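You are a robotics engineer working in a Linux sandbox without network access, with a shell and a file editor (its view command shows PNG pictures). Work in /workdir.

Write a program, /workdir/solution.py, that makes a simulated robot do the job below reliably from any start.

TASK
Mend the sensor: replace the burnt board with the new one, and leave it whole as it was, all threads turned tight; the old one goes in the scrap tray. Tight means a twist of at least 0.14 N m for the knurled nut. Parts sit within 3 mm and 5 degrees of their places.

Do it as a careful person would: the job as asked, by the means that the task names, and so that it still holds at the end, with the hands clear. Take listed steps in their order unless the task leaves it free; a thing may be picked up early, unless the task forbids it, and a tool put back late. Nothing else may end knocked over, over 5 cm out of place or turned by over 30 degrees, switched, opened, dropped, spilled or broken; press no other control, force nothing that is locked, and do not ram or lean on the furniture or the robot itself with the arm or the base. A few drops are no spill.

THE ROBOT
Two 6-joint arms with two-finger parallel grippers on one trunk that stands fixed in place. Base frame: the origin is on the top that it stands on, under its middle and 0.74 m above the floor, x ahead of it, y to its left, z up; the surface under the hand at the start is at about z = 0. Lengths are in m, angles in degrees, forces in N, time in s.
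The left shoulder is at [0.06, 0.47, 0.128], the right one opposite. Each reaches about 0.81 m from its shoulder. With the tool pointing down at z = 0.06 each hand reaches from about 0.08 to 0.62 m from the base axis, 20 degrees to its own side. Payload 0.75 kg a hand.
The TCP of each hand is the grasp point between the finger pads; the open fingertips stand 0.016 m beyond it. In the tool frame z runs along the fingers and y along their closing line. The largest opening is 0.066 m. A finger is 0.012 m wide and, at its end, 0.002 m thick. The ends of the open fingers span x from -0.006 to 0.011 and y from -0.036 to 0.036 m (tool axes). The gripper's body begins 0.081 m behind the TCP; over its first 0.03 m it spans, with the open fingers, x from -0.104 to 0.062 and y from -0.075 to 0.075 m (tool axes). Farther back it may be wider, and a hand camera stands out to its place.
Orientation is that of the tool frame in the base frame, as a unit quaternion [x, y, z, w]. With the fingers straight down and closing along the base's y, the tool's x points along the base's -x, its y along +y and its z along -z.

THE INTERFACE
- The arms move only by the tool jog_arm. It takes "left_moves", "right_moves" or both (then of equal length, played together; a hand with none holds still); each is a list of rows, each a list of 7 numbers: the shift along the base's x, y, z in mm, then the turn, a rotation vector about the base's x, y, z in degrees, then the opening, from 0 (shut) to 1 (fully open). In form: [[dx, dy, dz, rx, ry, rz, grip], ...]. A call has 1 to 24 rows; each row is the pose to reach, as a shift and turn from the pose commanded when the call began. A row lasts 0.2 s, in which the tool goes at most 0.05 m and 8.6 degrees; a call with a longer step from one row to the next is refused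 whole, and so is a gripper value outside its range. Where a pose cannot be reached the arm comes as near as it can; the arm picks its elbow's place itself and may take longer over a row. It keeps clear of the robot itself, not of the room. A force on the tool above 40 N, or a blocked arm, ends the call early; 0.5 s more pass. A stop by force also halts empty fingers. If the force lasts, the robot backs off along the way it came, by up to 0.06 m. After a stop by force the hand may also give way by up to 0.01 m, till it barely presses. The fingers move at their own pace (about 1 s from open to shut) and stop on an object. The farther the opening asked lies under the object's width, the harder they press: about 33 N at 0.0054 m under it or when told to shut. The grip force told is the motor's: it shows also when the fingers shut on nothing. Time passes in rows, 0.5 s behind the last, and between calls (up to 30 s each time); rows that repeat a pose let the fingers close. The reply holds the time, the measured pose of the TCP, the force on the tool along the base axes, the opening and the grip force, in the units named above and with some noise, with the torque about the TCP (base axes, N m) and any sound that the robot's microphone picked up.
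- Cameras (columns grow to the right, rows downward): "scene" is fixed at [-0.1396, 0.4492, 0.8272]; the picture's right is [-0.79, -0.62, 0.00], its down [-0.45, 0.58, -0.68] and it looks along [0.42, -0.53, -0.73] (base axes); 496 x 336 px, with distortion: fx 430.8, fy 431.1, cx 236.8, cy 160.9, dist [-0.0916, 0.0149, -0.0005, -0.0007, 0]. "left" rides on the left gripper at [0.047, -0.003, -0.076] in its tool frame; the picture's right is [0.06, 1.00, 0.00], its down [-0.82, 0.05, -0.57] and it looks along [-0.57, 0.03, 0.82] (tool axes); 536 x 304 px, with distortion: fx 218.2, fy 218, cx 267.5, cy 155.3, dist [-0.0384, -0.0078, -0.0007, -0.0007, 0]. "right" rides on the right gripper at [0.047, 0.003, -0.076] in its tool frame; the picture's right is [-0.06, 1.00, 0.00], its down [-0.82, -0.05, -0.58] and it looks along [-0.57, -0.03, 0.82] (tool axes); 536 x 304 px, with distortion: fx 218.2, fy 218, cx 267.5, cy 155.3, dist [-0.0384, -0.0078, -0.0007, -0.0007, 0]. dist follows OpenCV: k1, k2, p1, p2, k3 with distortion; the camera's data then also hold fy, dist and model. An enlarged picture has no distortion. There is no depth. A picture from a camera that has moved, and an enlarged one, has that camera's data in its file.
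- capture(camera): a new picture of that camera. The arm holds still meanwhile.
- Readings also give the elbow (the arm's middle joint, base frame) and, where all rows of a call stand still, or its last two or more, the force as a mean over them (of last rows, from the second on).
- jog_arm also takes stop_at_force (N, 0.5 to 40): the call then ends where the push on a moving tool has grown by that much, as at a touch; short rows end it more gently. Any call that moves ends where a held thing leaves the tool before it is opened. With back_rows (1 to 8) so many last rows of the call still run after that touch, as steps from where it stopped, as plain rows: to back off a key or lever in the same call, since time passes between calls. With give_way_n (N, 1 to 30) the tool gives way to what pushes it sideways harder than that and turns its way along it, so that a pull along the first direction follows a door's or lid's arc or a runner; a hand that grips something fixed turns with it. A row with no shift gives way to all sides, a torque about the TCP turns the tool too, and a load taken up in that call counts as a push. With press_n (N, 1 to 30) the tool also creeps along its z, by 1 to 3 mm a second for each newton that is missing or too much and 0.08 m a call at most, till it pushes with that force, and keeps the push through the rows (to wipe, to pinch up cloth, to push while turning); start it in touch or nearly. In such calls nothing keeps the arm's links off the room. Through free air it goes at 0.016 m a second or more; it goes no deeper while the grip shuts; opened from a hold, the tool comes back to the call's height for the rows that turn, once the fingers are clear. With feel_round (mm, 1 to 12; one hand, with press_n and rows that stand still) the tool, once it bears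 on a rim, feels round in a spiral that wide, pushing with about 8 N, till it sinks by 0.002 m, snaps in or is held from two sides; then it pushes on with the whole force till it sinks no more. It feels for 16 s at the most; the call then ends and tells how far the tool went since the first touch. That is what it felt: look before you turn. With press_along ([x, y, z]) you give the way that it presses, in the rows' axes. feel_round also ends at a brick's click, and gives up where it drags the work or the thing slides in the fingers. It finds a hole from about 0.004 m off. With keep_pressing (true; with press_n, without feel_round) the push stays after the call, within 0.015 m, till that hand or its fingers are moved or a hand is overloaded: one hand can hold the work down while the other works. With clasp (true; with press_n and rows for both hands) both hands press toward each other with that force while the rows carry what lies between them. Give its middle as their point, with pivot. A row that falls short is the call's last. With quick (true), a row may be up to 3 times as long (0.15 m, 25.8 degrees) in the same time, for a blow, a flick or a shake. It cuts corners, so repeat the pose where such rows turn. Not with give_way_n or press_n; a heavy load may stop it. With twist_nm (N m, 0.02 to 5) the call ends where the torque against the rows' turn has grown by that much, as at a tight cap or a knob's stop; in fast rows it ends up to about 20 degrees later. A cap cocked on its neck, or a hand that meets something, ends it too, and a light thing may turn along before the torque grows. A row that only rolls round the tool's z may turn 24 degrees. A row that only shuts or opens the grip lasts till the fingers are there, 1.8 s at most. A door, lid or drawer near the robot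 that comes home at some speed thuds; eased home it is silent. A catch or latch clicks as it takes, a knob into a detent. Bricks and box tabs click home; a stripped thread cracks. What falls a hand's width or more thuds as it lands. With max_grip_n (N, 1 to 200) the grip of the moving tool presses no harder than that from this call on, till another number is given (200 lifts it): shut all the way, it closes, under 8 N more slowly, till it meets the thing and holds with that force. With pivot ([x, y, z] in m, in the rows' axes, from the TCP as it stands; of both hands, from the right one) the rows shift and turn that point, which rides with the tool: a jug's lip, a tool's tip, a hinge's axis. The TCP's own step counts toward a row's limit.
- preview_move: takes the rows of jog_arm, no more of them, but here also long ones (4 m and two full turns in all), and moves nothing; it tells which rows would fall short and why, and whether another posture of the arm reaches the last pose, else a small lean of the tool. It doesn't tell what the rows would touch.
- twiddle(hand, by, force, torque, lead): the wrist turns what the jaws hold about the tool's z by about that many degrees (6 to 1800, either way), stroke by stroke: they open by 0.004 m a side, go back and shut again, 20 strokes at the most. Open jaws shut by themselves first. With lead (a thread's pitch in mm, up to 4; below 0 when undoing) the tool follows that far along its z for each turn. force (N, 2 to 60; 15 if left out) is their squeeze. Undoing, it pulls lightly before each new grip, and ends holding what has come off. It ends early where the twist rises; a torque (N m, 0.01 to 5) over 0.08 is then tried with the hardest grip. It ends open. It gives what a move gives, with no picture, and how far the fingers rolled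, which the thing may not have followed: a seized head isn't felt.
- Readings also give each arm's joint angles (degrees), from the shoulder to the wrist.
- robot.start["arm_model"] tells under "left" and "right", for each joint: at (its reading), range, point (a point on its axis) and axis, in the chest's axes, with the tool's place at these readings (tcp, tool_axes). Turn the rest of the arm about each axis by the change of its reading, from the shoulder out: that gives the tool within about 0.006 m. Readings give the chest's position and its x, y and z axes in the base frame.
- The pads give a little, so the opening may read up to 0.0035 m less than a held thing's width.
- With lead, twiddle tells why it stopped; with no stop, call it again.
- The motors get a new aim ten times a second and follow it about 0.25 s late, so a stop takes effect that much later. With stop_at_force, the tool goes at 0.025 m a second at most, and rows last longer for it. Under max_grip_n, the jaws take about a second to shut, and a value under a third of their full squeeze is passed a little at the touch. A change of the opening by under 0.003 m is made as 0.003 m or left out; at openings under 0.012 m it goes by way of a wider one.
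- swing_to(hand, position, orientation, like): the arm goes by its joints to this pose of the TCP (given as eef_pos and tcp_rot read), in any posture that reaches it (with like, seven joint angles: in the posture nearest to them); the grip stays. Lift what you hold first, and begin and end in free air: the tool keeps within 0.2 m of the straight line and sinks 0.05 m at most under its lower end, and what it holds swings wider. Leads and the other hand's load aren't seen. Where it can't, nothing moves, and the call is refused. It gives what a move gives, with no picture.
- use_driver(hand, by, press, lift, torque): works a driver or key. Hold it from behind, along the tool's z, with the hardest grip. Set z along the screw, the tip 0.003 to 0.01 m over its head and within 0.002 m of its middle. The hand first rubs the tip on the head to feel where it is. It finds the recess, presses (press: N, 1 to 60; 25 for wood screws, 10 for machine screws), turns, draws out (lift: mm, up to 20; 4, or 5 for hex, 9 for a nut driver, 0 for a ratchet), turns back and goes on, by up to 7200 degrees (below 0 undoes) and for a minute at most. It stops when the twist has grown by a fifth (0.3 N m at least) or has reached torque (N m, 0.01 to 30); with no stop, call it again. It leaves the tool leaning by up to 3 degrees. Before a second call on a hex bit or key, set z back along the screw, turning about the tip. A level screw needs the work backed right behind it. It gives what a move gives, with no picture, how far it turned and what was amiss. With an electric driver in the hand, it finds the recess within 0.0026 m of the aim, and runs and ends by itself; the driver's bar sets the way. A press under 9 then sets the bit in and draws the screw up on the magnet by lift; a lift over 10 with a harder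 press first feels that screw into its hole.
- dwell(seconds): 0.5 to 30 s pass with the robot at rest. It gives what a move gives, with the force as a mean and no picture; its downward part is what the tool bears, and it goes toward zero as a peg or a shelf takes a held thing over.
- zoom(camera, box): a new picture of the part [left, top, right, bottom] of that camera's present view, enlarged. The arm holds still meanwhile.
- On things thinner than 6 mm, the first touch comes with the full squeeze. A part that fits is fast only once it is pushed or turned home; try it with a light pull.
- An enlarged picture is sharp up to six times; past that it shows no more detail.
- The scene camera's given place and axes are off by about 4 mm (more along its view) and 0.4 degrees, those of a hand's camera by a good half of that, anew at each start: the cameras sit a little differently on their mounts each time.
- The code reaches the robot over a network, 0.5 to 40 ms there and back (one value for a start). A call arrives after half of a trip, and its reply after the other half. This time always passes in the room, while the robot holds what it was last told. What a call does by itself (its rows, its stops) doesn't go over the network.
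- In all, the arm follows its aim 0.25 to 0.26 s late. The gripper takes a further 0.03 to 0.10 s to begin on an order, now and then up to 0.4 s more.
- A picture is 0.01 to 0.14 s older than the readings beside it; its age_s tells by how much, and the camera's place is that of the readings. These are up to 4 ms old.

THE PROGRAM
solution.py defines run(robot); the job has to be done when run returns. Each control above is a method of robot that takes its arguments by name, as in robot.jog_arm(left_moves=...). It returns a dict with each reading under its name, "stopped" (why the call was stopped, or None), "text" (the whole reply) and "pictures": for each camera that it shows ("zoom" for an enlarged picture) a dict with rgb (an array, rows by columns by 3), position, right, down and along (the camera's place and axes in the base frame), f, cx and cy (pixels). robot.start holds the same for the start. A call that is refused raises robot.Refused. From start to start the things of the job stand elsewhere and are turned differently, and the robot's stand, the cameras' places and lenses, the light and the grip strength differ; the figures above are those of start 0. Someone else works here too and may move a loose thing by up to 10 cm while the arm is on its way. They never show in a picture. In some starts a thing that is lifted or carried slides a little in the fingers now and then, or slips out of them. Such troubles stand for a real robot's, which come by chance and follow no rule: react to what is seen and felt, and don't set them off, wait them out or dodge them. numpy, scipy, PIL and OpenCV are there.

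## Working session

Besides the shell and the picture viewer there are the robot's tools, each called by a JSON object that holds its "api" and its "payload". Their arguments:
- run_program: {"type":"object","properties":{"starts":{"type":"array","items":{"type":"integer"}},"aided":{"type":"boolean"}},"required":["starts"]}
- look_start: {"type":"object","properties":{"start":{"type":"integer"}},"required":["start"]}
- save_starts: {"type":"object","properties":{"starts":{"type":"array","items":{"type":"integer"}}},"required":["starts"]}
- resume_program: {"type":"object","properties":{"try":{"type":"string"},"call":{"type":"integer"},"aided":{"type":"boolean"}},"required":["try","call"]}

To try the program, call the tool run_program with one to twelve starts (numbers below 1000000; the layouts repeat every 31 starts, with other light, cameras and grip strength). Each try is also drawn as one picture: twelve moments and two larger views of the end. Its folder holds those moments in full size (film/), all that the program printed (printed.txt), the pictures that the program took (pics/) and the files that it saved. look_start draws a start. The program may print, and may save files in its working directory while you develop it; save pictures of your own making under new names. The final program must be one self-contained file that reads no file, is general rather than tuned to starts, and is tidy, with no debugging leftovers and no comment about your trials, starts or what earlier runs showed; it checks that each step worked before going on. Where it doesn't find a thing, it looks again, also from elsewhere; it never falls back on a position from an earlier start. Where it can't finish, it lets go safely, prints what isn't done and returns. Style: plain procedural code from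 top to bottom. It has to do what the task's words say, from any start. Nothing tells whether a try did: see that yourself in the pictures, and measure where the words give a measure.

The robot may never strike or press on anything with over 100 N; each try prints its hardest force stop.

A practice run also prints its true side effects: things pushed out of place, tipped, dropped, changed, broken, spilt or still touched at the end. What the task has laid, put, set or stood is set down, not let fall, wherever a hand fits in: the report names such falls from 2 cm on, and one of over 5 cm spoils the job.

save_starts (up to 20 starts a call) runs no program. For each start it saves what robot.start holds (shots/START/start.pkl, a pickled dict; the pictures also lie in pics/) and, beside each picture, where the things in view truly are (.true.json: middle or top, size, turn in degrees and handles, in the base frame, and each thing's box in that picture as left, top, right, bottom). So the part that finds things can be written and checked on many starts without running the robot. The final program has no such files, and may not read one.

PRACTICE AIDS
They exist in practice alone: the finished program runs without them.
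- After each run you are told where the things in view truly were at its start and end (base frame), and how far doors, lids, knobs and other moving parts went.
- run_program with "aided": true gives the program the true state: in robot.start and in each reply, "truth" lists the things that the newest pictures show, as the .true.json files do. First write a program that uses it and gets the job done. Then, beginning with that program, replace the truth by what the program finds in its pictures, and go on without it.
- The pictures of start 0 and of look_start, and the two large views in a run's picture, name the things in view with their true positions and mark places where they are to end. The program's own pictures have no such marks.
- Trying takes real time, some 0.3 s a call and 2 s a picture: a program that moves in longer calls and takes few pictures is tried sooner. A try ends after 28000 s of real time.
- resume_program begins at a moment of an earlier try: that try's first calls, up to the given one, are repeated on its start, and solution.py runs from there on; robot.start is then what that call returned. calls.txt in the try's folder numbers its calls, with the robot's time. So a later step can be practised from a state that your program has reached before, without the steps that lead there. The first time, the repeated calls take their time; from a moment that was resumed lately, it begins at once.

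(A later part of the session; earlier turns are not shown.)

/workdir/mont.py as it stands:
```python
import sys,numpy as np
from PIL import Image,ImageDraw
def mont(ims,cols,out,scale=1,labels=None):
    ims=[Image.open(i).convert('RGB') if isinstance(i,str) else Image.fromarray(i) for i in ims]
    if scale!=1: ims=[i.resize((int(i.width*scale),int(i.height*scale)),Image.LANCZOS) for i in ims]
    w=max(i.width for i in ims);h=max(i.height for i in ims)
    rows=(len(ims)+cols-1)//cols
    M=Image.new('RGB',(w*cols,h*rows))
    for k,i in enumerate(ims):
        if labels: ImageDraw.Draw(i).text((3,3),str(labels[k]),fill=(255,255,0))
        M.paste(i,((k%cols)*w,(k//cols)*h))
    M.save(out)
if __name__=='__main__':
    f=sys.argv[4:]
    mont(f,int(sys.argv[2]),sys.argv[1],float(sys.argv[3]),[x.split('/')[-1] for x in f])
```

View /workdir/m.png

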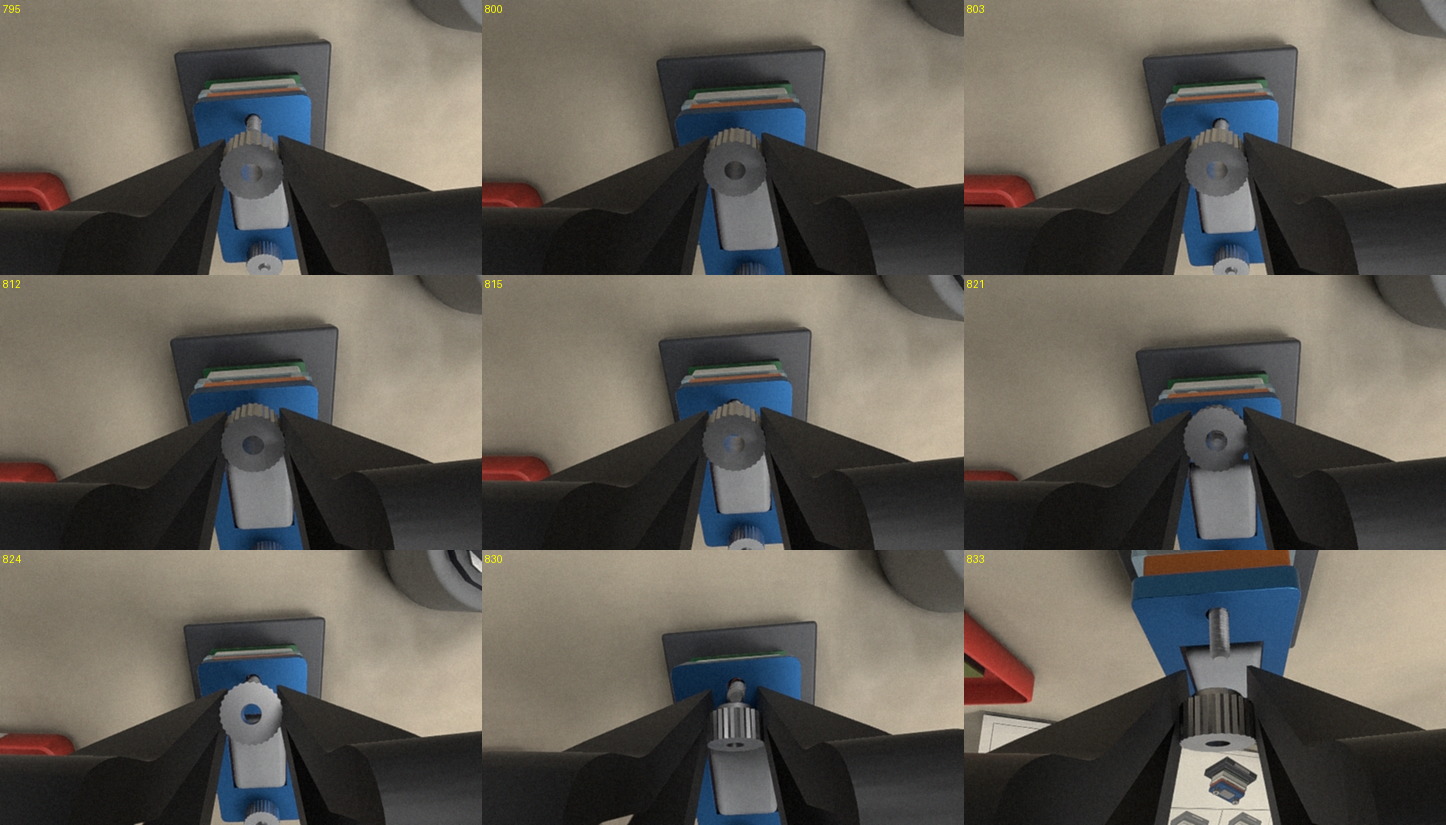

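```bash
cd /workdir && cat lib.py rr.py t29.py
```

```text
import glob
exec(''.join(open(f).read() for f in sorted(glob.glob('/workdir/src/[1-8]*.py'))))
np.set_printoptions(precision=2,suppress=True,linewidth=220)
class Fake:
    def __init__(s,start): s.start=start
def ik(arm,C,q):
    q=q.copy()
    for _ in range(30):
        T,J=forward(arm,q);m=gap(T,C);st=np.linalg.solve(J.T@J+1e-4*np.eye(6),J.T@m);q+=st*min(1,15/abs(st).max())
    return q
import pickle,rr
from mont import mont
def pictures_of(run,state,first=None):
    arm=pickle.load(open('/workdir/runs/'+state+'.pkl','rb'))[0]
    out={}
    for k,(n,kw,rep) in enumerate(rr.load(run)):
        if isinstance(rep,str): continue
        if arm['side']+'_eef_pos' in rep: read(arm,rep)
        if n in('zoom','capture'):
            p=rr.pic(rep);p.update(pose=camera(arm),q=arm['q'],mount=arm['mount'],width=arm['width'],held=None,tool=tool(arm),truth=rep.get('truth'));out[k]=p
    return arm,out
def overlay(pic,T,shape,scale=2,color=(255,0,255)):
    im=cv2.resize(pic['rgb'],None,fx=scale,fy=scale,interpolation=cv2.INTER_CUBIC)
    p,t=edges(pic,T,shape)
    for u,v in (project(pic,apply(T,p))+0.5)*scale-0.5: cv2.circle(im,(int(round(u)),int(round(v))),0,color,-1)
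    return im
def topview(pic,T,z,a=55,b=32,s=10):
    X,Y=np.meshgrid(np.arange(-a,a,1/s),np.arange(-b,b,1/s))
    im=sample(pic['rgb'],project(pic,apply(T,np.stack([X,Y,0*X+z],-1))))
    for x in range(-50,51,10): 
        for y in range(-30,31,5): cv2.drawMarker(im,(int((x+a)*s),int((y+b)*s)),(255,0,255),cv2.MARKER_CROSS,5)
    return im
def job_of(run,k=1):
    f=sorted(glob.glob('/workdir/runs/%s/job%d_*.pkl'%(run,k)))[0]
    return pickle.load(open(f,'rb'))[1]
def pics_of(run,k=1,job=None):
    job=job or job_of(run,k);out={}
    for n,(name,kw,rep) in enumerate(rr.load(run)):
        if isinstance(rep,str): continue
        for arm in job['arms']:
            if arm['side']+'_eef_pos' in rep: read(arm,rep)
        if name in('zoom','capture'):
            arm=job['arms'][kw['camera']=='right']
            p=rr.pic(rep);p.update(pose=camera(arm),q=arm['q'],mount=arm['mount'],width=arm['width'],held=None,tool=tool(arm),truth=rep.get('truth'),table=arm['table'],side=arm['side']);out[n]=p
    return job,out
def shrunk(p,k):
    q={a:b for a,b in p.items() if a not in('maps','colours')}
    q['rgb']=cv2.resize(p['rgb'],None,fx=k,fy=k,interpolation=cv2.INTER_AREA);q['f']=p['f']*k;q['cx']=(p['cx']+.5)*k-.5;q['cy']=(p['cy']+.5)*k-.5
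    if 'fy' in q:q['fy']=p['fy']*k
    return q
import pickle,sys,numpy as np,cv2
np.set_printoptions(precision=2,suppress=True,linewidth=220)
def load(run):
    f=open('/workdir/runs/%s/rec.pkl'%run,'rb');out=[]
    while True:
        try: out.append(pickle.load(f))
        except Exception: break
    return out
def pic(rep):
    p=dict(list(rep['pictures'].values())[0]);p['rgb']=cv2.imdecode(p['rgb'],1);return p
if __name__=='__main__':
    R=load(sys.argv[1]);a,b=int(sys.argv[2]),int(sys.argv[3])
    for k,(n,kw,rep) in list(enumerate(R))[a:b+1]:
        h='left' if 'left_moves' in kw or kw.get('hand')=='left' or n=='start' else 'right'
        if isinstance(rep,str) or h+'_eef_pos' not in rep: print(k,n,rep if isinstance(rep,str) else '');continue
        rows=np.array(kw.get(h+'_moves',[[0]]))
        print(k,h[0],len(rows),rows[-1],np.array(rep[h+'_eef_pos'])*1000,np.array(rep[h+'_joint angles'])[[0,1,3,4,5,6]],rep[h+'_wrist_force'],[l for l in rep['text'].split('\n') if not l.startswith(('left_','right_','chest','time_s'))])
from lib import *
import time
D=pickle.load(open('tmp/nuts.pkl','rb'));rows=[];t=time.time()
for run,k,p,P in D:
    s=[best_fit(p,[P@flat(2,-2,0)],[f],(6,6,2.5,1.2,1.2,4))['score'] for f in NUT_FORMS];rows.append((s[0]-max(s[1:]),run,k,np.round(s,2)));p.pop('maps',None)
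for r in sorted(rows,key=lambda r:r[0])[:16]: print('%.2f'%r[0],*r[1:])
a=np.array([r[3] for r in rows]);print(np.percentile(a,[0,5,50,95,100],axis=0),(time.time()-t)/len(D))
```

```bash
cd /workdir && wc -l src/*.py && cat mk.sh mkx.sh && cat src/50_moves.py
```

```text
   84 src/10_geometry.py
  232 src/20_arm.py
  309 src/30_vision.py
  202 src/40_parts.py
  400 src/50_moves.py
  475 src/60_job.py
    8 src/90_run.py
 1710 total
#!/bin/bash
# usage: mk.sh [RESUME] [ONLY]
cd /workdir; (cat src/*.py dev.py; echo "RESUME=${1:-None};ONLY=${2:-None}"; cat log.py) > solution.py; python3 -m py_compile solution.py && echo ok
#!/bin/bash
cd /workdir; (cat src/*.py dev.py; echo "RESUME=${2:-None};ONLY=None"; cat log.py $1) > solution.py; python3 -m py_compile solution.py && echo ok
# ---------------------------------------------------------------- getting about

CLEAR = 105.0  # fingertips at this height pass over the sensor, also with a load
REACH = 540.0  # from a shoulder, with the fingers down
STATIONS = [(250, 150), (300, 90), (230, 280)]  # where the hands look round, each on its own side


def hand_at(P, x=0.0, y=0.0, z=0.0):
    """The tool's pose with its fingertips at this point of the frame P."""
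    return P @ flat(x, y, z + TIP) @ DOWN


def to_shoulder(arm, T):
    return arm["points"][0, :2] - T[:2, 3]


def reaches(arm, T):
    return norm(to_shoulder(arm, T)) <= REACH


def radial(arm, T):
    """The level frame at T whose x points to the arm's shoulder."""
    x, y = to_shoulder(arm, T)
    return flat(*T[:3, 3], np.degrees(np.arctan2(y, x)))


def facing(arm, T):
    """T or T turned by half a turn: the one that suits the wrist and keeps the gripper's body off the trunk."""
    def merit(U):
        return U[:3, 0] @ radial(arm, U)[:3, 0] + min(0, norm(apply(U, (-100, 0, 0))[:2]) - 85) / 15

    return max((T, T @ flat(0, 0, 0, 180)), key=merit)


def off_trunk(T):
    """Tells whether the gripper keeps clear of the robot's trunk at this pose."""
    out = norm(T[:2, 3])
    return out > 94 + 16 * abs(T[:2, 1] @ T[:2, 3]) / out


def within_reach(arm, goal):
    """The goal, drawn toward the shoulder and turned a little if need be."""
    for back in range(0, 200, 10):
        for turn in (0, 20, -20):
            T = pose(back * radial(arm, goal)[:3, 0]) @ goal @ flat(0, 0, 0, turn)
            if off_trunk(T) and joints_for(arm, T) is not None:
                return T
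    raise Trouble("a place is out of the %s arm's reach" % arm["side"])


def travel(arm, goal, opening=None):
    """Goes to the goal; unless that is close by, at a height that clears everything."""
    here = tool(arm)
    way = gap(here, goal)
    stations = [(goal, opening)]
    if norm(way[:2]) > 45 or abs(way[5]) > 15:
        stations = [(within_reach(arm, raised(T, CLEAR + TIP - T[2, 3])), fingers)
                    for T, fingers in ((here, None), (goal, opening)) if T[2, 3] < CLEAR + TIP - 6] + stations
    for station, fingers in stations:
        if go(arm, station, opening=fingers):
            raise Trouble("the %s arm was stopped on its way" % arm["side"])


def rest(arm):
    if not arm["resting"]:
        travel(arm, with_wrist(arm, hand_at(flat(300, 1.02 * arm["points"][0, 1]), z=265), 0), OPENING)
        arm["resting"] = True


def use(job, arm):
    """Makes this the working arm, with the other one out of its way."""
    for other in job["arms"]:
        if other is not arm:
            rest(other)
    arm["resting"] = False
    job["arm"] = arm
    return arm


def arm_for(job, *names):
    """The arm that reaches the first of these things and, if one does, the others too; gauged on first use."""
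    def cost(arm):
        far = [norm(to_shoulder(arm, job["places"][name])) for name in names if name in job["places"]]
        return max(far[0], REACH), max(far) > REACH, max(far) - 40 * (arm is job["arm"])

    arm = use(job, min(job["arms"], key=cost))
    if not arm["views"]:
        learn_arm(job, arm, names[0])
    return arm


# ---------------------------------------------------------------- looking

def forms(job, name):
    """What the thing may look like: the sensor with and without the part that is in doubt."""
    if name != "sensor":
        return [KINDS[name]]
    doubt = job["doubt"]
    return [sensor_kind(job["on"])] + ([sensor_kind({**job["on"], doubt: KINDS[doubt]["seat"]})] if doubt else [])


def seat_of(job, name):
    """The pose of a part or nut on the sensor."""
    return job["places"]["sensor"] @ flat(KINDS[name]["x"], 0, job["on"].get(name, KINDS[name]["seat"]))


def in_tray(job, P):
    return np.all(abs(apply(inv(job["places"]["scrap tray"]), P[:3, 3])[:2]) < (40, 28))


def ground(job, name, P):
    """The height of what the thing stands on at P."""
    return TRAY_FLOOR if name != "scrap tray" and in_tray(job, P) else 0.0


def lies_flat(job, name, P):
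    return tilt_of(P) < 5 and abs(P[2, 3] - ground(job, name, P)) < 6


def look_round(job, arm, x, y, count=6):
    """Whole pictures to all sides from high above this place."""
    station = within_reach(arm, hand_at(radial(arm, flat(np.clip(x, 220, 330), y)), z=255))
    travel(arm, with_wrist(arm, station, 180 / count - 180), OPENING)
    pictures = []
    for turn in [0] + [360 / count] * (count - 1):
        roll(arm, turn, OPENING)
        arm["aligned"] = arm["aligned"] or find_mount(arm)
        pictures.append(overview(job, arm))
    return pictures


def clashes(job, points, but):
    """Tells whether any of the points lies in the table, the sensor or a part, but for the named ones."""
    others = [(job["places"]["sensor"], KINDS["base"])]
    for part in PARTS:
        if part not in but and (part in job["on"] or part in job["places"]):
            others.append((seat_of(job, part) if part in job["on"] else job["places"][part], KINDS[part]))
    for T, thing in others:
        x, y, z = apply(inv(T), points).T
        if np.any((box_distance(x, y, *thing["half"]) < 0) & (z < thing["top"])):
            return True
    return points[:, 2].min() < -3


def fits_in(job, name, P):
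    (a, b), thick = KINDS[name]["half"], KINDS[name]["top"]
    points = [(i * a, j * b, thick / 2) for i in (-0.85, -0.4, 0, 0.4, 0.85) for j in (-0.7, 0, 0.7)]
    return not clashes(job, apply(P, points), [name] if name in NUTS else [name] + NUTS)


def room_for_fingers(job, T, opening, name):
    points = [(x, side * (opening / 2 + 2 + 0.45 * up), TIP - up)
              for x in (-5, 12) for side in (1, -1) for up in (0, 8, 15)]
    return not clashes(job, apply(T, points), [name])


def may_lean(job, name, P):
    """Tells whether a part at P is off the table, or so near another thing that it may lean on that."""
    if name not in PARTS:
        return False
    rim = outline(*np.add(KINDS[name]["half"], 4), 10, 6)[0]
    return not lies_flat(job, name, P) or clashes(job, apply(P, np.c_[rim, np.full(len(rim), 4)]), [name])


def distinct(job, name, found, least):
    """The best of these (score, pose) that lie apart, each turned the way nearest to the thing's last pose."""
    places, (apart, count) = [], (15, 5) if name in NUTS else (45, 3)
    for score, P in sorted(found, key=lambda c: -c[0]):
        if score > least and P[0, 3] < 450 and norm(P[:2, 3]) > 75 and all(norm(gap(P, Q)[:2]) > apart for Q in places):
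            turned = abs(wrap(yaw_of(P) - yaw_of(job["places"].get(name, P)))) > 90
            places.append(P @ flat(0, 0, 0, 180 * turned))
    return places[:count]


def best_places(job, name, pictures):
    """The likeliest places of the thing on the table in these pictures."""
    others = [other for other in job["places"] if other not in (name, "scrap tray", *job["on"])]

    def vacant(P):
        apart = all(norm(gap(P, job["places"][other])[:2]) > (35 if other == "sensor" else 15) for other in others)
        return apart and (name not in NUTS or fits_in(job, name, P))

    found = [c for picture in pictures for form in forms(job, name) for c in candidates(picture, form, None, vacant)]
    return distinct(job, name, found, 0.36 if name in NUTS else 0.44)


def next_station(arm):
    x, y = STATIONS[arm["surveys"] % len(STATIONS)]
    arm["surveys"] += 1
    return x, y * np.sign(arm["points"][0, 1])


def survey(job, names):
    """Looks round with both hands, each time from other stations, and notes where the named things seem to be."""
    pictures = [picture for arm in job["arms"] for picture in look_round(job, use(job, arm), *next_station(arm), 4)]
    for name in names:
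        for P in best_places(job, name, pictures)[:1]:
            job["places"][name] = P


def map_table(job, arm, x, y):
    for picture in look_round(job, arm, x, y):
        chart(job, picture)


def examine(job, arm, name, P, spread):
    """An enlarged picture of the thing near P, and the best fit of it."""
    shapes = NUT_FORMS if name in NUTS else forms(job, name)
    picture = take(arm, corners(P, shapes[0], 6 + 2 * spread[0]))
    return picture, best_fit(picture, [P], shapes, spread)


def confirm(job, arm, name, P, close):
    """Looks at the thing from above, then from close by. Returns its pose and form, or None."""
    thing, floor, rough = forms(job, name)[0], ground(job, name, P), not arm["views"]
    P, top = levelled(P, floor), box_of(thing)[2]
    views = [(32, max(top + 50, 110), (7, 7, 7, 3, 3, 3) if rough else (6, 6, 2.5, 1.2, 1.2, 4), np.inf),
             (20, max(top + 14, 50), (1.5, 1.5, 1.5, 0.8, 0.8, 1), 4)]
    least = 0.42 if name in NUTS else 0.5
    for back, height, spread, leeway in views[:1 + close]:
        view = within_reach(arm, hand_at(radial(arm, P) if name in NUTS else facing(arm, P), back, 0, height))
        if name in PARTS and not all(room_for_fingers(job, view, OPENING + spare, name) for spare in (-10, 10)):
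            view = raised(view, CLEAR - height)
        travel(arm, view, OPENING)
        found = examine(job, arm, name, P, spread)[1]
        if (found["score"] < least or tilt_of(found["pose"]) > (11 if rough else 5)
                or abs(found["pose"][2, 3] - floor) > (25 if rough else 6) or norm(gap(P, stood(found))[:2]) > leeway):
            return None
        P, least = stood(found), max(least, 0.75 * min(found["score"], 0.9))
    return P, found["form"]


def confirm_askew(job, arm, name, P):
    """Likewise for a part that has fallen onto something, and may lie high or lean; two views have to agree."""
    thing, lean = KINDS[name], 0.2 if name in NUTS else 1
    views = [(40, 140, (5, 5, 7, 5 * lean, 5 * lean, 4)), (0, CLEAR, (2, 2, 3, 3 * lean, 3 * lean, 1.5))]
    for back, height, spread in views:
        level = radial(arm, P) if name in NUTS else facing(arm, levelled(P))
        travel(arm, within_reach(arm, hand_at(level, back, 0, max(height - P[2, 3], height - 55))), OPENING)
        picture = take(arm, corners(P, thing, 16))
        tried = [P] + [levelled(P, z) @ pose(turn=(*turn, 0)) for z, *turn in ASKEW[:3] if back and name not in NUTS]
        found = best_fit(picture, tried, FALLEN[name], spread)
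        change, P = norm(gap(P, found["pose"])[:3 if name in NUTS else 6]), found["pose"]
        if found["score"] < 0.6 or not fits_in(job, name, P):
            return None
    if change > 8 or tilt_of(P) > 48 or likeness(picture, found["seen"][None], thing)[0] < 0.7:
        return None
    return P if tilt_of(P) > 4 and name not in NUTS else stood(found), found["form"]


def view_stud(job, arm, name, rise=2):
    """A picture from close above a nut's stud, and the sensor as it shows there."""
    picture = take(arm, corners(seat_of(job, name), NUT, 0))
    return picture, fit(picture, job["places"]["sensor"], sensor_kind(job["on"]), (2.5, 2.5, rise, 0.8, 0.8, 2))


def watch_nut(job, arm, name):
    """From close above, notes anew where the sensor stands and how high the nut is.
    If the nut is seen, returns the line of sight to the middle of its top."""
    picture, found = view_stud(job, arm, name)
    if found["score"] < 0.55 or tilt_of(found["pose"]) > 4:
        raise Trouble("the sensor no longer stands where it did")
    stud = found["pose"] @ flat(KINDS[name]["x"], 0)
    job["places"]["sensor"] = stood(found, (KINDS[name]["x"], 0, STUD_TOP))
    nut = fit(picture, stud @ flat(0, 0, job["on"].get(name, NUT_SEAT + 3)), NUT, (0.15, 0.15, 2.5, 0.1, 0.1, 1))
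    if nut["score"] < 0.65:  # a loose nut has play on its stud
        nut = max(nut, fit(picture, stud @ flat(0, 0, NUT_LOOSE), NUT, (0.9, 0.9, 1, 0.5, 0.5, 1)),
                  key=lambda found: found["score"])
    height = (inv(stud) @ nut["pose"])[2, 3]
    if nut["score"] < 0.5 or not NUT_SEAT - 4 < height < NUT_LOOSE + 4:
        return None
    job["on"][name], eye = height, picture["pose"][:3, 3]
    return eye, apply(nut["pose"], (0, 0, NUT["top"])) - eye


def settle_doubt(job, arm):
    """From above the sensor, makes out whether the part in doubt is on it."""
    name, seat = job["doubt"], seat_of(job, job["doubt"])
    if name in NUTS:
        travel(arm, hand_at(levelled(pose(seat[:3, 3]) @ flat(0, 0, 0, yaw_of(tool(arm))), 0), z=96))
        watch_nut(job, arm, name)
    else:
        picture, sensor = examine(job, arm, "sensor", job["places"]["sensor"], (1.5, 1.5, 1.5, 1.5, 1.5, 1))
        found = match(picture, sensor["pose"] @ flat(0, 0, KINDS[name]["seat"]), KINDS[name]["shape"], [0.4] * 6)
        beneath, itself = (likeness(picture, sensor["seen"][None], form)[0] for form in forms(job, "sensor"))
        if found["score"] > 0.54 and itself > beneath - 0.4:
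            job["on"][name] = KINDS[name]["seat"]
    job["doubt"] = None


def guesses(job, arm, name):
    """Places to look for the thing: where it was, then round about, then all round, and last on top of things."""
    last = job["places"][name]
    yield last
    travel(arm, within_reach(arm, hand_at(radial(arm, levelled(last, 0)), 70, 0, 200)), OPENING)
    pictures = [overview(job, arm)]
    yield from best_places(job, name, pictures)
    pictures += look_round(job, arm, *last[:2, 3])
    yield from best_places(job, name, pictures[1:])
    if name in PARTS:
        found = [candidates(picture, FALLEN[name][0], last, lambda P: fits_in(job, name, P)) for picture in pictures]
        yield from distinct(job, name, sum(found, []), 0.33)


def locate(job, arm, name, close=True):
    """Finds the thing afresh; failing that, looks from everywhere for the next try. The hand stays above it."""
    for guess in guesses(job, arm, name):
        if norm(to_shoulder(arm, guess)) > REACH + 25:
            continue
        askew = may_lean(job, name, guess)
        result = confirm_askew(job, arm, name, guess) if askew else confirm(job, arm, name, guess, close)
        if result:
            job["places"][name], job["form"][name] = result
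            job["seen by"][name] = arm["side"]
            if name == "sensor" and job["doubt"]:
                settle_doubt(job, arm)
            return job["places"][name]
    survey(job, [name])
    raise Trouble("the %s is not where it was" % name)


def learn_arm(job, arm, name):
    """Finds the offsets of the arm's joints from several views of one thing."""
    P = locate(job, arm, name, close=False)
    low = 0.7 * (STUD_TOP - box_of(forms(job, name)[0])[2])
    spread = (5, 5, 7, 3, 3, 3)
    for turn, lean, back, height in ((0, 0, 35, 125), (0, 0, 45, 185), (40, 0, 45, 135), (-40, 0, 45, 135),
                                     (0, -20, 25, 135), (0, 0, 25, 108)):
        view = facing(arm, P) @ flat(0, 0, 0, turn) @ flat(back, 0, height - low + TIP) @ pose(turn=(0, lean, 0)) @ DOWN
        go(arm, within_reach(arm, view))
        picture, found = examine(job, arm, name, P, spread)
        if found["score"] > 0.5:
            P, spread = levelled(calibrate(arm, picture, found), 0), (3, 3, 3, 1.5, 1.5, 1.5)
    if len(arm["views"]) < 4:
        arm["views"], arm["offset"] = [], np.zeros(6)
        raise Trouble("the %s arm could not get its bearings" % arm["side"])
    job["places"][name], job["seen by"][name] = P, None


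def glance(job, arm, name):
    """Past the held thing, from one side or the other, makes sure that the sensor or tray stands where it was seen."""
    P, thing = job["places"][name], forms(job, name)[0]
    views = [hand_at(facing(arm, P), 20, y, CLEAR + 10) for y in (100, -100)]
    for view in sorted(views, key=lambda T: abs(T[0, 3] - 240)):
        if 110 < view[0, 3] < 390:
            travel(arm, within_reach(arm, view))
            found = fit(take(arm, corners(P, thing, 10)), P, thing, (2, 2, 1.5, 0.8, 0.8, 1.5))
            if found["score"] > 0.52 and norm(gap(P, stood(found))[:2]) < (4.5 if name == "sensor" else 12):
                return
    raise Trouble("the %s no longer stands where it did" % name)


def free_spot(job, arms, name, roomy=False):
    """A place for the thing on bare table, near the sensor but not by the trunk, that these arms can reach.
    A roomy one also has room for a hand that leans there."""
    taken = np.full(GRID.shape[:2], 999.0)
    for other, P in job["places"].items():
        if other != name and other not in job["on"]:
            local = apply(inv(P), GRID)
            half = (72, 52) if other == "sensor" else KINDS[other]["half"]
            taken = np.minimum(taken, box_distance(local[..., 0], local[..., 1], *half))
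    blots = ndimage.label(~job["bare"], np.ones((3, 3)))[0]
    strange = ((blots > 0) & (np.bincount(blots.ravel())[blots] > 6) & (taken > 20)) | (norm(GRID, axis=-1) < 60)
    open_ = 5 * ndimage.distance_transform_edt(~np.pad(strange, 1, constant_values=True))[1:-1, 1:-1]
    regions = ndimage.label(open_ > 22)[0]
    open_ = open_ * (regions == np.bincount(regions[regions > 0]).argmax())
    room = np.minimum(open_, taken)

    def at(values, points):
        return ndimage.map_coordinates(values, ((points - GRID[0, 0, :2]) / 5).T[::-1], order=1)

    cells = GRID[::2, ::2, :2].reshape(-1, 2)
    nearest, farthest = (280, REACH - 55) if roomy else (230, REACH - (8 if len(arms) > 1 else 30))
    for arm in arms:
        far = norm(cells - arm["points"][0, :2], axis=1)
        cells = cells[(far > nearest) & (far < farthest) & (cells[:, 0] >= 90)]
    detour = norm(cells - job["places"]["sensor"][:2, 3], axis=1) + 3 * np.maximum(0, 200 - norm(cells, axis=1))
    for other in job["arms"]:  # the strip where one hand can pass a board to the other is kept free
        if len(arms) == 1 and other is not arms[0] and not reaches(other, job["places"]["sensor"]):
            detour += 4 * np.maximum(0, REACH + 50 - norm(cells - other["points"][0, :2], axis=1))
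    toward = arms[0]["points"][0, :2] - cells
    length, width = (45, 70) if roomy else (0, 42) if name in NUTS else (27, 52)
    best = (np.inf, None)
    for turn in (-60, -40, -20, 20, 40, 60) if roomy else range(-60, 61, 15):
        yaws = np.arctan2(toward[:, 1], toward[:, 0]) + np.radians(turn)
        along = np.c_[np.cos(yaws), np.sin(yaws)]
        lack = np.maximum(width - np.min([at(room, cells + k * length * along) for k in (-1, 0, 1)], 0), 0)
        for x, y, need in [(0, 50, 30), (0, -50, 30), (-55, 0, 62), (55, 0, 55)][:2 + len(arms)]:  # the gripper's body
            lack = np.maximum(lack, 0.7 * (need - at(open_, cells + x * along + y * along[:, ::-1] * (-1, 1))))
        cost = detour + 0.7 * abs(turn) + 25 * lack
        k = cost.argmin()
        if cost[k] < best[0] and lack[k] < 18:
            best = (cost[k], flat(*cells[k], 0, np.degrees(yaws[k])))
    if best[1] is None:
        if not arms[0]["held"]:
            map_table(job, arms[0], *next_station(arms[0]))
        raise Trouble("there is no room on the table for the %s" % name)
    return best[1]
```

```bash
cd /workdir && cat src/60_job.py src/90_run.py
```

```text
# ---------------------------------------------------------------- handling

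GRIP = 30.0  # N
TRUNK_FOOT = 62.0  # its radius
GRIPS = [(22, 0, 0), (9, 0, 0), (11, 22, 60), (11, -22, -60)]  # spare opening; place along a plate; turn about a nut
PAD = 2.0  # the middle of the finger pads on the tool's x
LEAN = 38.0  # of the hand when it turns a nut over
NUT_OPENING = 32.0
NUT_LEVEL = 74.5  # the fingertips' height when they turn a nut: on its side, but above the gel
STROKE = 165.0  # the wrist rolls between minus and plus this
TIGHT = 0.28  # N m as read, which leaves the required 0.14 a margin for the wrist's friction


def come_down(arm, goal, opening):
    """Lowers the open fingers round a thing."""
    travel(arm, goal @ flat(0, 0, -22), opening)
    settle(arm, goal @ flat(0, 0, -18), 1.5, 4, 1.5, 4)
    blocked = go(arm, goal, 7, free=False) or gap(goal, tool(arm))[2] > 4.5 and arm["force"][2] > 9
    if not blocked:
        settle(arm, goal, 1.0, 1.0, 1.2, 5)
    if blocked or gap(goal, tool(arm))[2] > 3.5:
        raise Trouble("the fingers met something on their way down")
    relax(arm)


def shut_on(arm, name):
    set_fingers(arm, 0, max_grip_n=GRIP)
    if not -4 < arm["width"] - 2 * KINDS[name]["half"][1] < 2:
        raise Trouble("the fingers did not get the %s" % name)


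def hold(job, arm, name, P, form):
    """Notes that the thing at P is now in the fingers, which centre it."""
    grasp = inv(tool(arm)) @ P
    grasp[1, 3] = 0
    arm["held"] = dict(name=name, width=arm["width"], grasp=grasp, form=form)
    job["on"].pop(name, None)
    job.update(fallen=None, misses=0)


def tipped(job, name):
    """By how much a nut was last seen to have fallen over."""
    return job["form"].get(name, NUT).get("tipped", 0)


def grips_on(job, arm, name, P, anywhere=False):
    """The tool's pose and opening for each of the GRIPS that leaves the fingers room."""
    thing, grips = KINDS[name], []
    for spare, along, turn in GRIPS:
        if name in NUTS and tipped(job, name) != 90:
            goal = hand_at(P @ flat(0, 0, 0, yaw_of(radial(arm, P)) - yaw_of(P) + turn), -PAD, 0, thing["depth"])
        else:
            goal = hand_at(facing(arm, P), (0 if name in NUTS else along) - PAD, 0, thing["depth"])
        opening = min(OPENING, 2 * thing["half"][1] + spare)
        if off_trunk(goal) and (anywhere or room_for_fingers(job, goal, opening, name)):
            grips.append((goal, opening))
    return grips


def draw_clear(job, arm, name, P):
    """With both fingertips on a plate that lies too close to something, slides it to where it can be gripped."""
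    for shift in ((0, 25), (0, -25), (35, 0), (-35, 0), (30, 25), (30, -25), (-30, 25), (-30, -25)):
        there = P @ flat(*shift)
        if fits_in(job, name, there) and grips_on(job, arm, name, there):
            goal = hand_at(facing(arm, P @ flat(0, 0, 0, 90)), -PAD, 0, KINDS[name]["top"])
            come_down(arm, raised(goal, 2), 55)
            go(arm, raised(goal, -3), 2, free=False)
            go(arm, raised(there @ inv(P) @ goal, -3), 3, free=False)
            go(arm, raised(tool(arm), 30), 10, free=False)
            job["places"][name] = there
            return
    raise Trouble("there is no room for the fingers beside the %s" % name)


def pick(job, arm, name, P):
    """Takes the thing up from P; after a miss, with another grip. Tells whether it is held.
    What lies under the trunk's foot is drawn out first, and what comes up askew is put back."""
    grips, level = grips_on(job, arm, name, P, name in job["on"]), lies_flat(job, name, P)
    job["misses"] += 1
    if not grips and level and name not in NUTS and job["misses"] % 3:
        draw_clear(job, arm, name, P)
        return False
    grips = grips or grips_on(job, arm, name, P, True)[-3:]
    if not grips:
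        raise Trouble("the %s lies too close to the trunk" % name)
    goal, opening = grips[(job["misses"] - 1) % len(grips)]
    come_down(arm, goal, opening)
    shut_on(arm, name)
    turn = 0 if tipped(job, name) == 90 else yaw_of(goal) - yaw_of(P)
    hold(job, arm, name, P @ flat(0, 0, 0, turn), job["form"][name] if name in NUTS else KINDS[name])
    low = tool(arm)
    under = TRUNK_FOOT - box_distance(*inv(P)[:2, 3], *KINDS[name]["half"])
    if under > 0:
        low[:2, 3] += (1.3 * under + 4) * P[:2, 3] / norm(P[:2, 3])
        go(arm, raised(low, 2), 4, free=False)
    go(arm, raised(low, 15 if level else max(15, STUD_TOP + 6 - P[2, 3])), 6, free=False)
    if level and name not in NUTS:
        go(arm, within_reach(arm, raised(low, CLEAR)))
        if measure_grasp(arm) and tilt_of(DOWN @ arm["held"]["grasp"]) > 12:
            go(arm, low, 4, free=False)
            let_go(job, arm)
            return False
    return True


def measure_grasp(arm):
    """Sees how the thing sits in the fingers. Tells whether that could be made out."""
    held = arm["held"]
    thing, guess = held["form"], tool(arm) @ held["grasp"]
    picture = dict(take(arm, corners(guess, thing, 6)), of_held=True)
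    for spread in ((1.5, 0.7, 1.5, 1.5, 2.5, 1.5), (5, 1, 4, 2, 10, 2), (5, 1, 5, 2, 20, 2)):
        found = fit(picture, guess, thing, spread)
        if found["score"] > (0.35 if held["name"] in NUTS else 0.55):
            held["grasp"] = inv(tool(arm)) @ found["pose"]
            return True
    return False


def load_to(arm, P):
    """The tool's pose that brings the held thing to P."""
    return P @ inv(arm["held"]["grasp"])


def let_go(job, arm):
    held, arm["held"] = arm["held"], None
    job["places"][held["name"]] = levelled(tool(arm) @ held["grasp"])
    relax(arm)
    set_fingers(arm, min(OPENING, arm["width"] + 10))
    go(arm, raised(tool(arm), 30), 10)


def set_down(job, arm, P):
    """Lowers the held thing till it stands at P, and lets go."""
    travel(arm, load_to(arm, raised(P, 40)))
    measure_grasp(arm)
    go(arm, load_to(arm, raised(P, 12)), 12)
    stopped = go(arm, load_to(arm, raised(P, -1.5)), 4, free=False)
    if stopped or gap(load_to(arm, P), tool(arm))[2] > 5:
        job["bare"] &= norm(GRID[..., :2] - P[:2, 3], axis=-1) > 40
        raise Trouble("the %s met something where it was to be set down" % arm["held"]["name"])
    let_go(job, arm)


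def put_on_studs(job, arm):
    """Threads the held part onto both studs, or the held nut onto its stud, and sets it down there."""
    name = arm["held"]["name"]
    glance(job, arm, "sensor")
    seat = seat_of(job, name)
    seat = levelled(pose(seat[:3, 3] - job["places"]["sensor"][:3, 3]) @ facing(arm, job["places"]["sensor"]))
    clear = STUD_TOP - KINDS[name]["seat"]
    for dx, dy in ((0, 0), (0, 0), (1.2, 0), (-1.2, 0), (0, 1.2), (0, -1.2)):
        aim = seat @ flat(dx, dy)
        travel(arm, load_to(arm, raised(aim, clear + 14)))
        if not measure_grasp(arm):
            raise Trouble("it can't be seen how the %s sits in the fingers" % name)
        entry = load_to(arm, raised(aim, clear))
        go(arm, swung_up(arm, entry, 5), 5)
        settle(arm, swung_up(arm, entry, 4), 0.6, 1.5, 1.2, 8)
        swing_down(arm, entry[2, 3] - 7)
        measure_grasp(arm)
        now = tool(arm) @ arm["held"]["grasp"]
        if gap(aim, now)[2] < clear - 3 and tilt_of(now) < 6:
            go(arm, load_to(arm, raised(aim, -5)), 5, free=False)
            if abs(gap(load_to(arm, aim), tool(arm))[2]) < 4.3:
                job["doubt"] = name
                return let_go(job, arm)
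        go(arm, raised(tool(arm), gap(tool(arm), entry)[2] + 10), 5, free=False)
    raise Trouble("the %s does not go onto the studs" % name)


# ---------------------------------------------------------------- the nuts

def turn_over(job, arm, name, P):
    """Gives a fallen nut a quarter turn toward upright: on open table, a leaning hand rolls it half round."""
    chart(job, overview(job, arm))
    spot = free_spot(job, [arm], name, roomy=True) @ flat(-45, 0)
    pick(job, arm, name, P)
    set_down(job, arm, spot)
    form = job["form"][name]
    for _ in range(2):
        middle = spot @ flat(0, 0, form["middle"])
        goal = hand_at(middle @ pose(turn=(0, LEAN, 0)), -PAD, 0, -2)
        go(arm, goal @ flat(0, 0, -30), opening=42)
        found = fit(take(arm, corners(spot, form, 12)), spot, form, (3, 3, 2, 1.5, 1.5, 1))
        if found["score"] < 0.5:
            raise Trouble("the %s is not where it was set down" % name)
        spot = flat(*stood(found)[:3, 3], yaw_of(spot))
    come_down(arm, goal, 42)
    shut_on(arm, name)
    middle = inv(tool(arm)) @ middle
    go(arm, raised(tool(arm), 50), 10)
    roll(arm, -np.copysign(180, wrist(arm)), 0)
    for above in (10, 0):
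        go(arm, raised(tool(arm), spot[2, 3] + 9 + above - (tool(arm) @ middle)[2, 3]), 4 + above, free=above > 0)
    relax(arm)
    set_fingers(arm, NUT_OPENING)
    go(arm, raised(tool(arm), CLEAR), 15)


def at_nut(job, arm, name, angle):
    """The tool's pose for turning the nut, with the wrist at this roll."""
    level = NUT_LEVEL + np.clip(job["on"][name] - NUT_SEAT, 0, NUT_LOOSE - NUT_SEAT) / 2
    return with_wrist(arm, hand_at(job["places"]["sensor"], KINDS[name]["x"], 0, level), angle)


def grip_nut(job, arm, name, angle):
    """Rolls the wrist to this angle, clear of the gel, then centres on the nut as it is seen and grips it."""
    goal = at_nut(job, arm, name, angle)
    afar = norm(gap(tool(arm), goal)[:3]) > 9
    if not afar:
        set_fingers(arm, NUT_OPENING)
    travel(arm, with_wrist(arm, raised(goal, 22 if afar else 12), wrist(arm)), NUT_OPENING)
    roll(arm, angle - wrist(arm), NUT_OPENING)
    if afar:
        watch_nut(job, arm, name)
        come_down(arm, at_nut(job, arm, name, angle), NUT_OPENING)
    else:
        go(arm, goal, 6)
    for allowed in (1.1, 1.1, 1.6, 2.5):
        watch_nut(job, arm, name)
        goal = at_nut(job, arm, name, angle)
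        settle(arm, goal, 0.8, 1.3, 1.3, 8)
        shut_on(arm, name)
        if norm(gap(tool(arm), goal)[:2]) < allowed:
            return
        relax(arm)
        set_fingers(arm, NUT_OPENING)
    raise Trouble("the fingers do not come to the middle of the %s" % name)


def stud_depth(job, arm, name):
    """How far beyond the tool the nut's stud shows; the errors of the arm's readings have no part in that."""
    found = view_stud(job, arm, name, 4)[1]
    stud = arm["mount"] @ found["seen"] @ flat(KINDS[name]["x"], 0, NUT_SEAT)
    return stud[2, 3] if found["score"] > 0.5 else np.nan


def pull_off(job, arm, name):
    """Pulls lightly on the gripped nut. If it rises and the sensor stays, takes it off; else gives way again."""
    before, height = tool(arm), job["on"][name]
    hold(job, arm, name, before @ DOWN @ flat(0, 0, job["places"]["sensor"][2, 3] + NUT_LOOSE - before[2, 3]), NUT)
    depth = stud_depth(job, arm, name)
    go(arm, raised(before, 10), 4, free=False)
    light = arm["force"][2] > -9
    if stud_depth(job, arm, name) - depth > (3 if light else 6):
        go(arm, raised(before, 22), 5, free=False)
        return True
    arm["held"], job["on"][name] = None, height
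    go(arm, before, 4, free=False)
    relax(arm)
    return False


def unscrew(job, arm, name):
    """Turns the nut back, stroke by stroke, till it comes off its stud."""
    job["tightened"].discard(name)
    for _ in range(14):
        grip_nut(job, arm, name, -STROKE)
        bear_down(arm, 1)
        if roll(arm, 2 * STROKE, 0):
            raise Trouble("the hand was stopped in turning the %s" % name)
        relax(arm)
        job["on"][name] += STROKE / 180
        if job["on"][name] > NUT_LOOSE and pull_off(job, arm, name):
            return
    raise Trouble("the %s does not come off" % name)


def twist(arm):
    return abs(arm["reply"][arm["side"] + "_torque"][2])


def seated(job, arm, name):
    """Tells whether the nut is down on the bezel, by where lines of sight from two sides cross."""
    lines, way = [], -np.copysign(1, wrist(arm))
    for turn in (0, 180, -120, 60):
        if len(lines) < 2:
            roll(arm, way * turn, NUT_OPENING)
            lines += filter(None, [watch_nut(job, arm, name)])
    if len(lines) < 2:
        return False
    (eye, sight), (other_eye, other_sight) = lines
    share = np.linalg.lstsq(np.c_[sight, -other_sight], other_eye - eye, rcond=None)[0][0]
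    job["on"][name] = eye[2] + share * sight[2] - NUT["top"]
    return job["on"][name] < NUT_SEAT + 3


def twist_home(arm):
    """Turns on by small steps. Tells whether the twist has reached TIGHT with the nut still fully in the fingers."""
    bear_down(arm, 5)
    for _ in range(12):
        if wrist(arm) < -STROKE - 2 or roll(arm, -4, 0) or arm["width"] < 2 * NUT["half"][1] - 4.5:
            return False
        if twist(arm) >= TIGHT:
            return True
    return False


def tighten(job, name):
    """Turns the nut down till it proves tight in two grips running, and sees that it then sits on the bezel."""
    arm = arm_for(job, "sensor")
    if job["seen by"].get("sensor") != arm["side"]:
        locate(job, arm, "sensor")
    for _ in range(16):
        grip_nut(job, arm, name, STROKE)
        was_tight = name in job["tightened"]
        job["tightened"].discard(name)
        if not was_tight:
            bear_down(arm, 5)
        if was_tight or roll(arm, -2 * STROKE, 0, 23 if job["on"][name] > NUT_SEAT + 3 else 12, twist_nm=0.1):
            if twist_home(arm):
                job["tightened"].add(name)
        relax(arm)
        job["on"][name] = max(job["on"][name] - (STROKE - wrist(arm)) / 360, NUT_SEAT)
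        if was_tight and name in job["tightened"]:
            set_fingers(arm, NUT_OPENING)
            go(arm, raised(tool(arm), 14), 7)
            if seated(job, arm, name):
                job["seen by"].pop("sensor")  # the twist may have turned it
                return True
            break
    raise Trouble("the %s is not down and tight" % name)


# ---------------------------------------------------------------- the job

def lies_in(job, name, goal):
    P = job["places"][name]
    return lies_flat(job, name, P) and not tipped(job, name) and goal == ("scrap tray" if in_tray(job, P) else "table")


def advance(job, name, goal):
    """Carries the thing one stage toward the goal: table, sensor or scrap tray. True once it is seen to be there."""
    if job["doubt"]:
        locate(job, arm_for(job, "sensor"), "sensor")
    source = "sensor" if name in job["on"] else name
    if job["fallen"] != name:
        if source == goal:
            return True
        if source == name and lies_in(job, name, goal):
            locate(job, arm_for(job, name), name, close=False)
            return lies_in(job, name, goal)
    arm = arm_for(job, source, goal)
    direct = goal != "table" and reaches(arm, job["places"][goal])
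    if direct and job["seen by"].get(goal) != arm["side"]:
        locate(job, arm, goal)
    P = locate(job, arm, source)
    if source == name and tipped(job, name):
        turn_over(job, arm, name, P)
        return False
    if not direct:
        chart(job, overview(job, arm))
        spot = free_spot(job, [arm] + [other for other in job["arms"] if other is not arm and goal != "table"], name)
    if source == "sensor" and name in NUTS:
        unscrew(job, arm, name)
    elif not pick(job, arm, name, seat_of(job, name) if source == "sensor" else P):
        return False
    if not direct:
        set_down(job, arm, spot)
    elif goal == "sensor":
        put_on_studs(job, arm)
    else:
        glance(job, arm, goal)
        set_down(job, arm, raised(facing(arm, job["places"][goal]), TRAY_FLOOR))
    return False


def free_hand(job):
    """Sets down whatever the working hand holds, opens it and lifts it clear."""
    arm = job["arm"]
    relax(arm)
    if arm["held"]:
        name = arm["held"]["name"]
        go(arm, within_reach(arm, raised(tool(arm), max(5, CLEAR + TIP - tool(arm)[2, 3]))), 6, free=False)
        set_down(job, arm, free_spot(job, [arm], name))
    elif tool(arm)[2, 3] < CLEAR + TIP:
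        set_fingers(arm, min(OPENING, arm["width"] + 10))
        go(arm, within_reach(arm, raised(tool(arm), CLEAR + TIP - tool(arm)[2, 3])), 10)


def persist(job, step, name, *details):
    """Repeats a step on a thing till it tells that it is done; after a mishap it starts from what is seen."""
    for mishaps in range(7):
        try:
            if mishaps:
                free_hand(job)
            for _ in range(8):
                if step(job, name, *details):
                    return
            raise Trouble("the %s does not get there" % name)
        except (Trouble, job["robot"].Refused) as trouble:
            print("Trying again:", trouble)
            job["seen by"].clear()
            job["fallen"] = name if isinstance(trouble, Slip) else None
            if name in PARTS:
                if isinstance(trouble, Slip) or name not in job["places"]:
                    job["places"][name] = levelled(tool(job["arm"]) @ DOWN, 0)
                if reaches(job["arm"], job["places"]["sensor"]):
                    job["on"].pop(name, None)
                    job["doubt"] = name
    raise Trouble("too many mishaps with the %s" % name)


def get_bearings(job, name):
    """Finds the named thing, the new board and the tray, and maps the bare table round the first."""
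    wanted = (name, "new board", "scrap tray")
    survey(job, wanted)
    for thing in wanted:
        if thing not in job["places"]:
            raise Trouble("the %s is not to be seen" % thing)
    map_table(job, arm_for(job, name), *job["places"][name][:2, 3])
    return True


def fasten(job, name):
    """Brings the nut onto its stud, if it is not there, and turns it tight."""
    return advance(job, name, "sensor") and tighten(job, name)


def new_job(robot):
    arms = [new_arm(robot, side) for side in ("left", "right")]
    return {
        "robot": robot,
        "arms": arms,
        "arm": arms[0],  # the one at work
        "on": {name: KINDS[name]["seat"] for name in ["burnt board"] + COVER} | dict.fromkeys(NUTS, NUT_SEAT),
        "doubt": None,  # a part of which it is not known whether it is on the sensor
        "tightened": set(NUTS),
        "places": {},  # where each thing was last seen or put
        "form": {},  # how it looked then
        "seen by": {},  # and to which arm
        "bare": np.zeros(GRID.shape[:2], bool),  # the cells of GRID with nothing on them
        "fallen": None,  # a part that has slipped and is not yet taken up again
        "misses": 0,  # grips that have failed in a row
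    }


def mend(job):
    persist(job, get_bearings, "sensor")
    for name in NUTS + COVER[::-1]:
        persist(job, advance, name, "table")
    persist(job, advance, "burnt board", "scrap tray")
    for name in ["new board"] + COVER:
        persist(job, advance, name, "sensor")
    for name in NUTS:
        persist(job, fasten, name)
    persist(job, fasten, NUTS[0])  # tightening the second nut may have eased the first


def not_done(job):
    """What the job still lacks, by what was last seen and felt."""
    lacks = ["the %s is not on the sensor" % name for name in ["new board"] + COVER + NUTS if name not in job["on"]]
    lacks += ["the %s is not tight" % name for name in NUTS if name in job["on"] and name not in job["tightened"]]
    taken_off = "burnt board" in job["places"] and "burnt board" not in job["on"]
    if not (taken_off and lies_in(job, "burnt board", "scrap tray")):
        lacks.append("the burnt board is not in the scrap tray")
    return lacks


def clear_hands(job):
    """Leaves both hands empty and out of the way. What can't be put on bare table is lowered where it is."""
    arm = job["arm"]
    for attempt in range(3):
        try:
            if attempt and arm["held"]:
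                go(arm, raised(tool(arm), TIP + 2 - tool(arm)[2, 3]), 4, free=False, stop_at_force=15)
                let_go(job, arm)
            free_hand(job)
            for each in job["arms"]:
                rest(each)
            return
        except (Trouble, job["robot"].Refused) as trouble:
            print("In clearing the hands:", trouble)


def run(robot):
    job = new_job(robot)
    try:
        mend(job)
        print("The sensor is mended, both nuts are tight and the burnt board is in the scrap tray.")
    except Exception as trouble:
        print("Stopped: %s. Not done: %s." % (trouble, "; ".join(not_done(job)) or "the last check of the nuts"))
    clear_hands(job)
```

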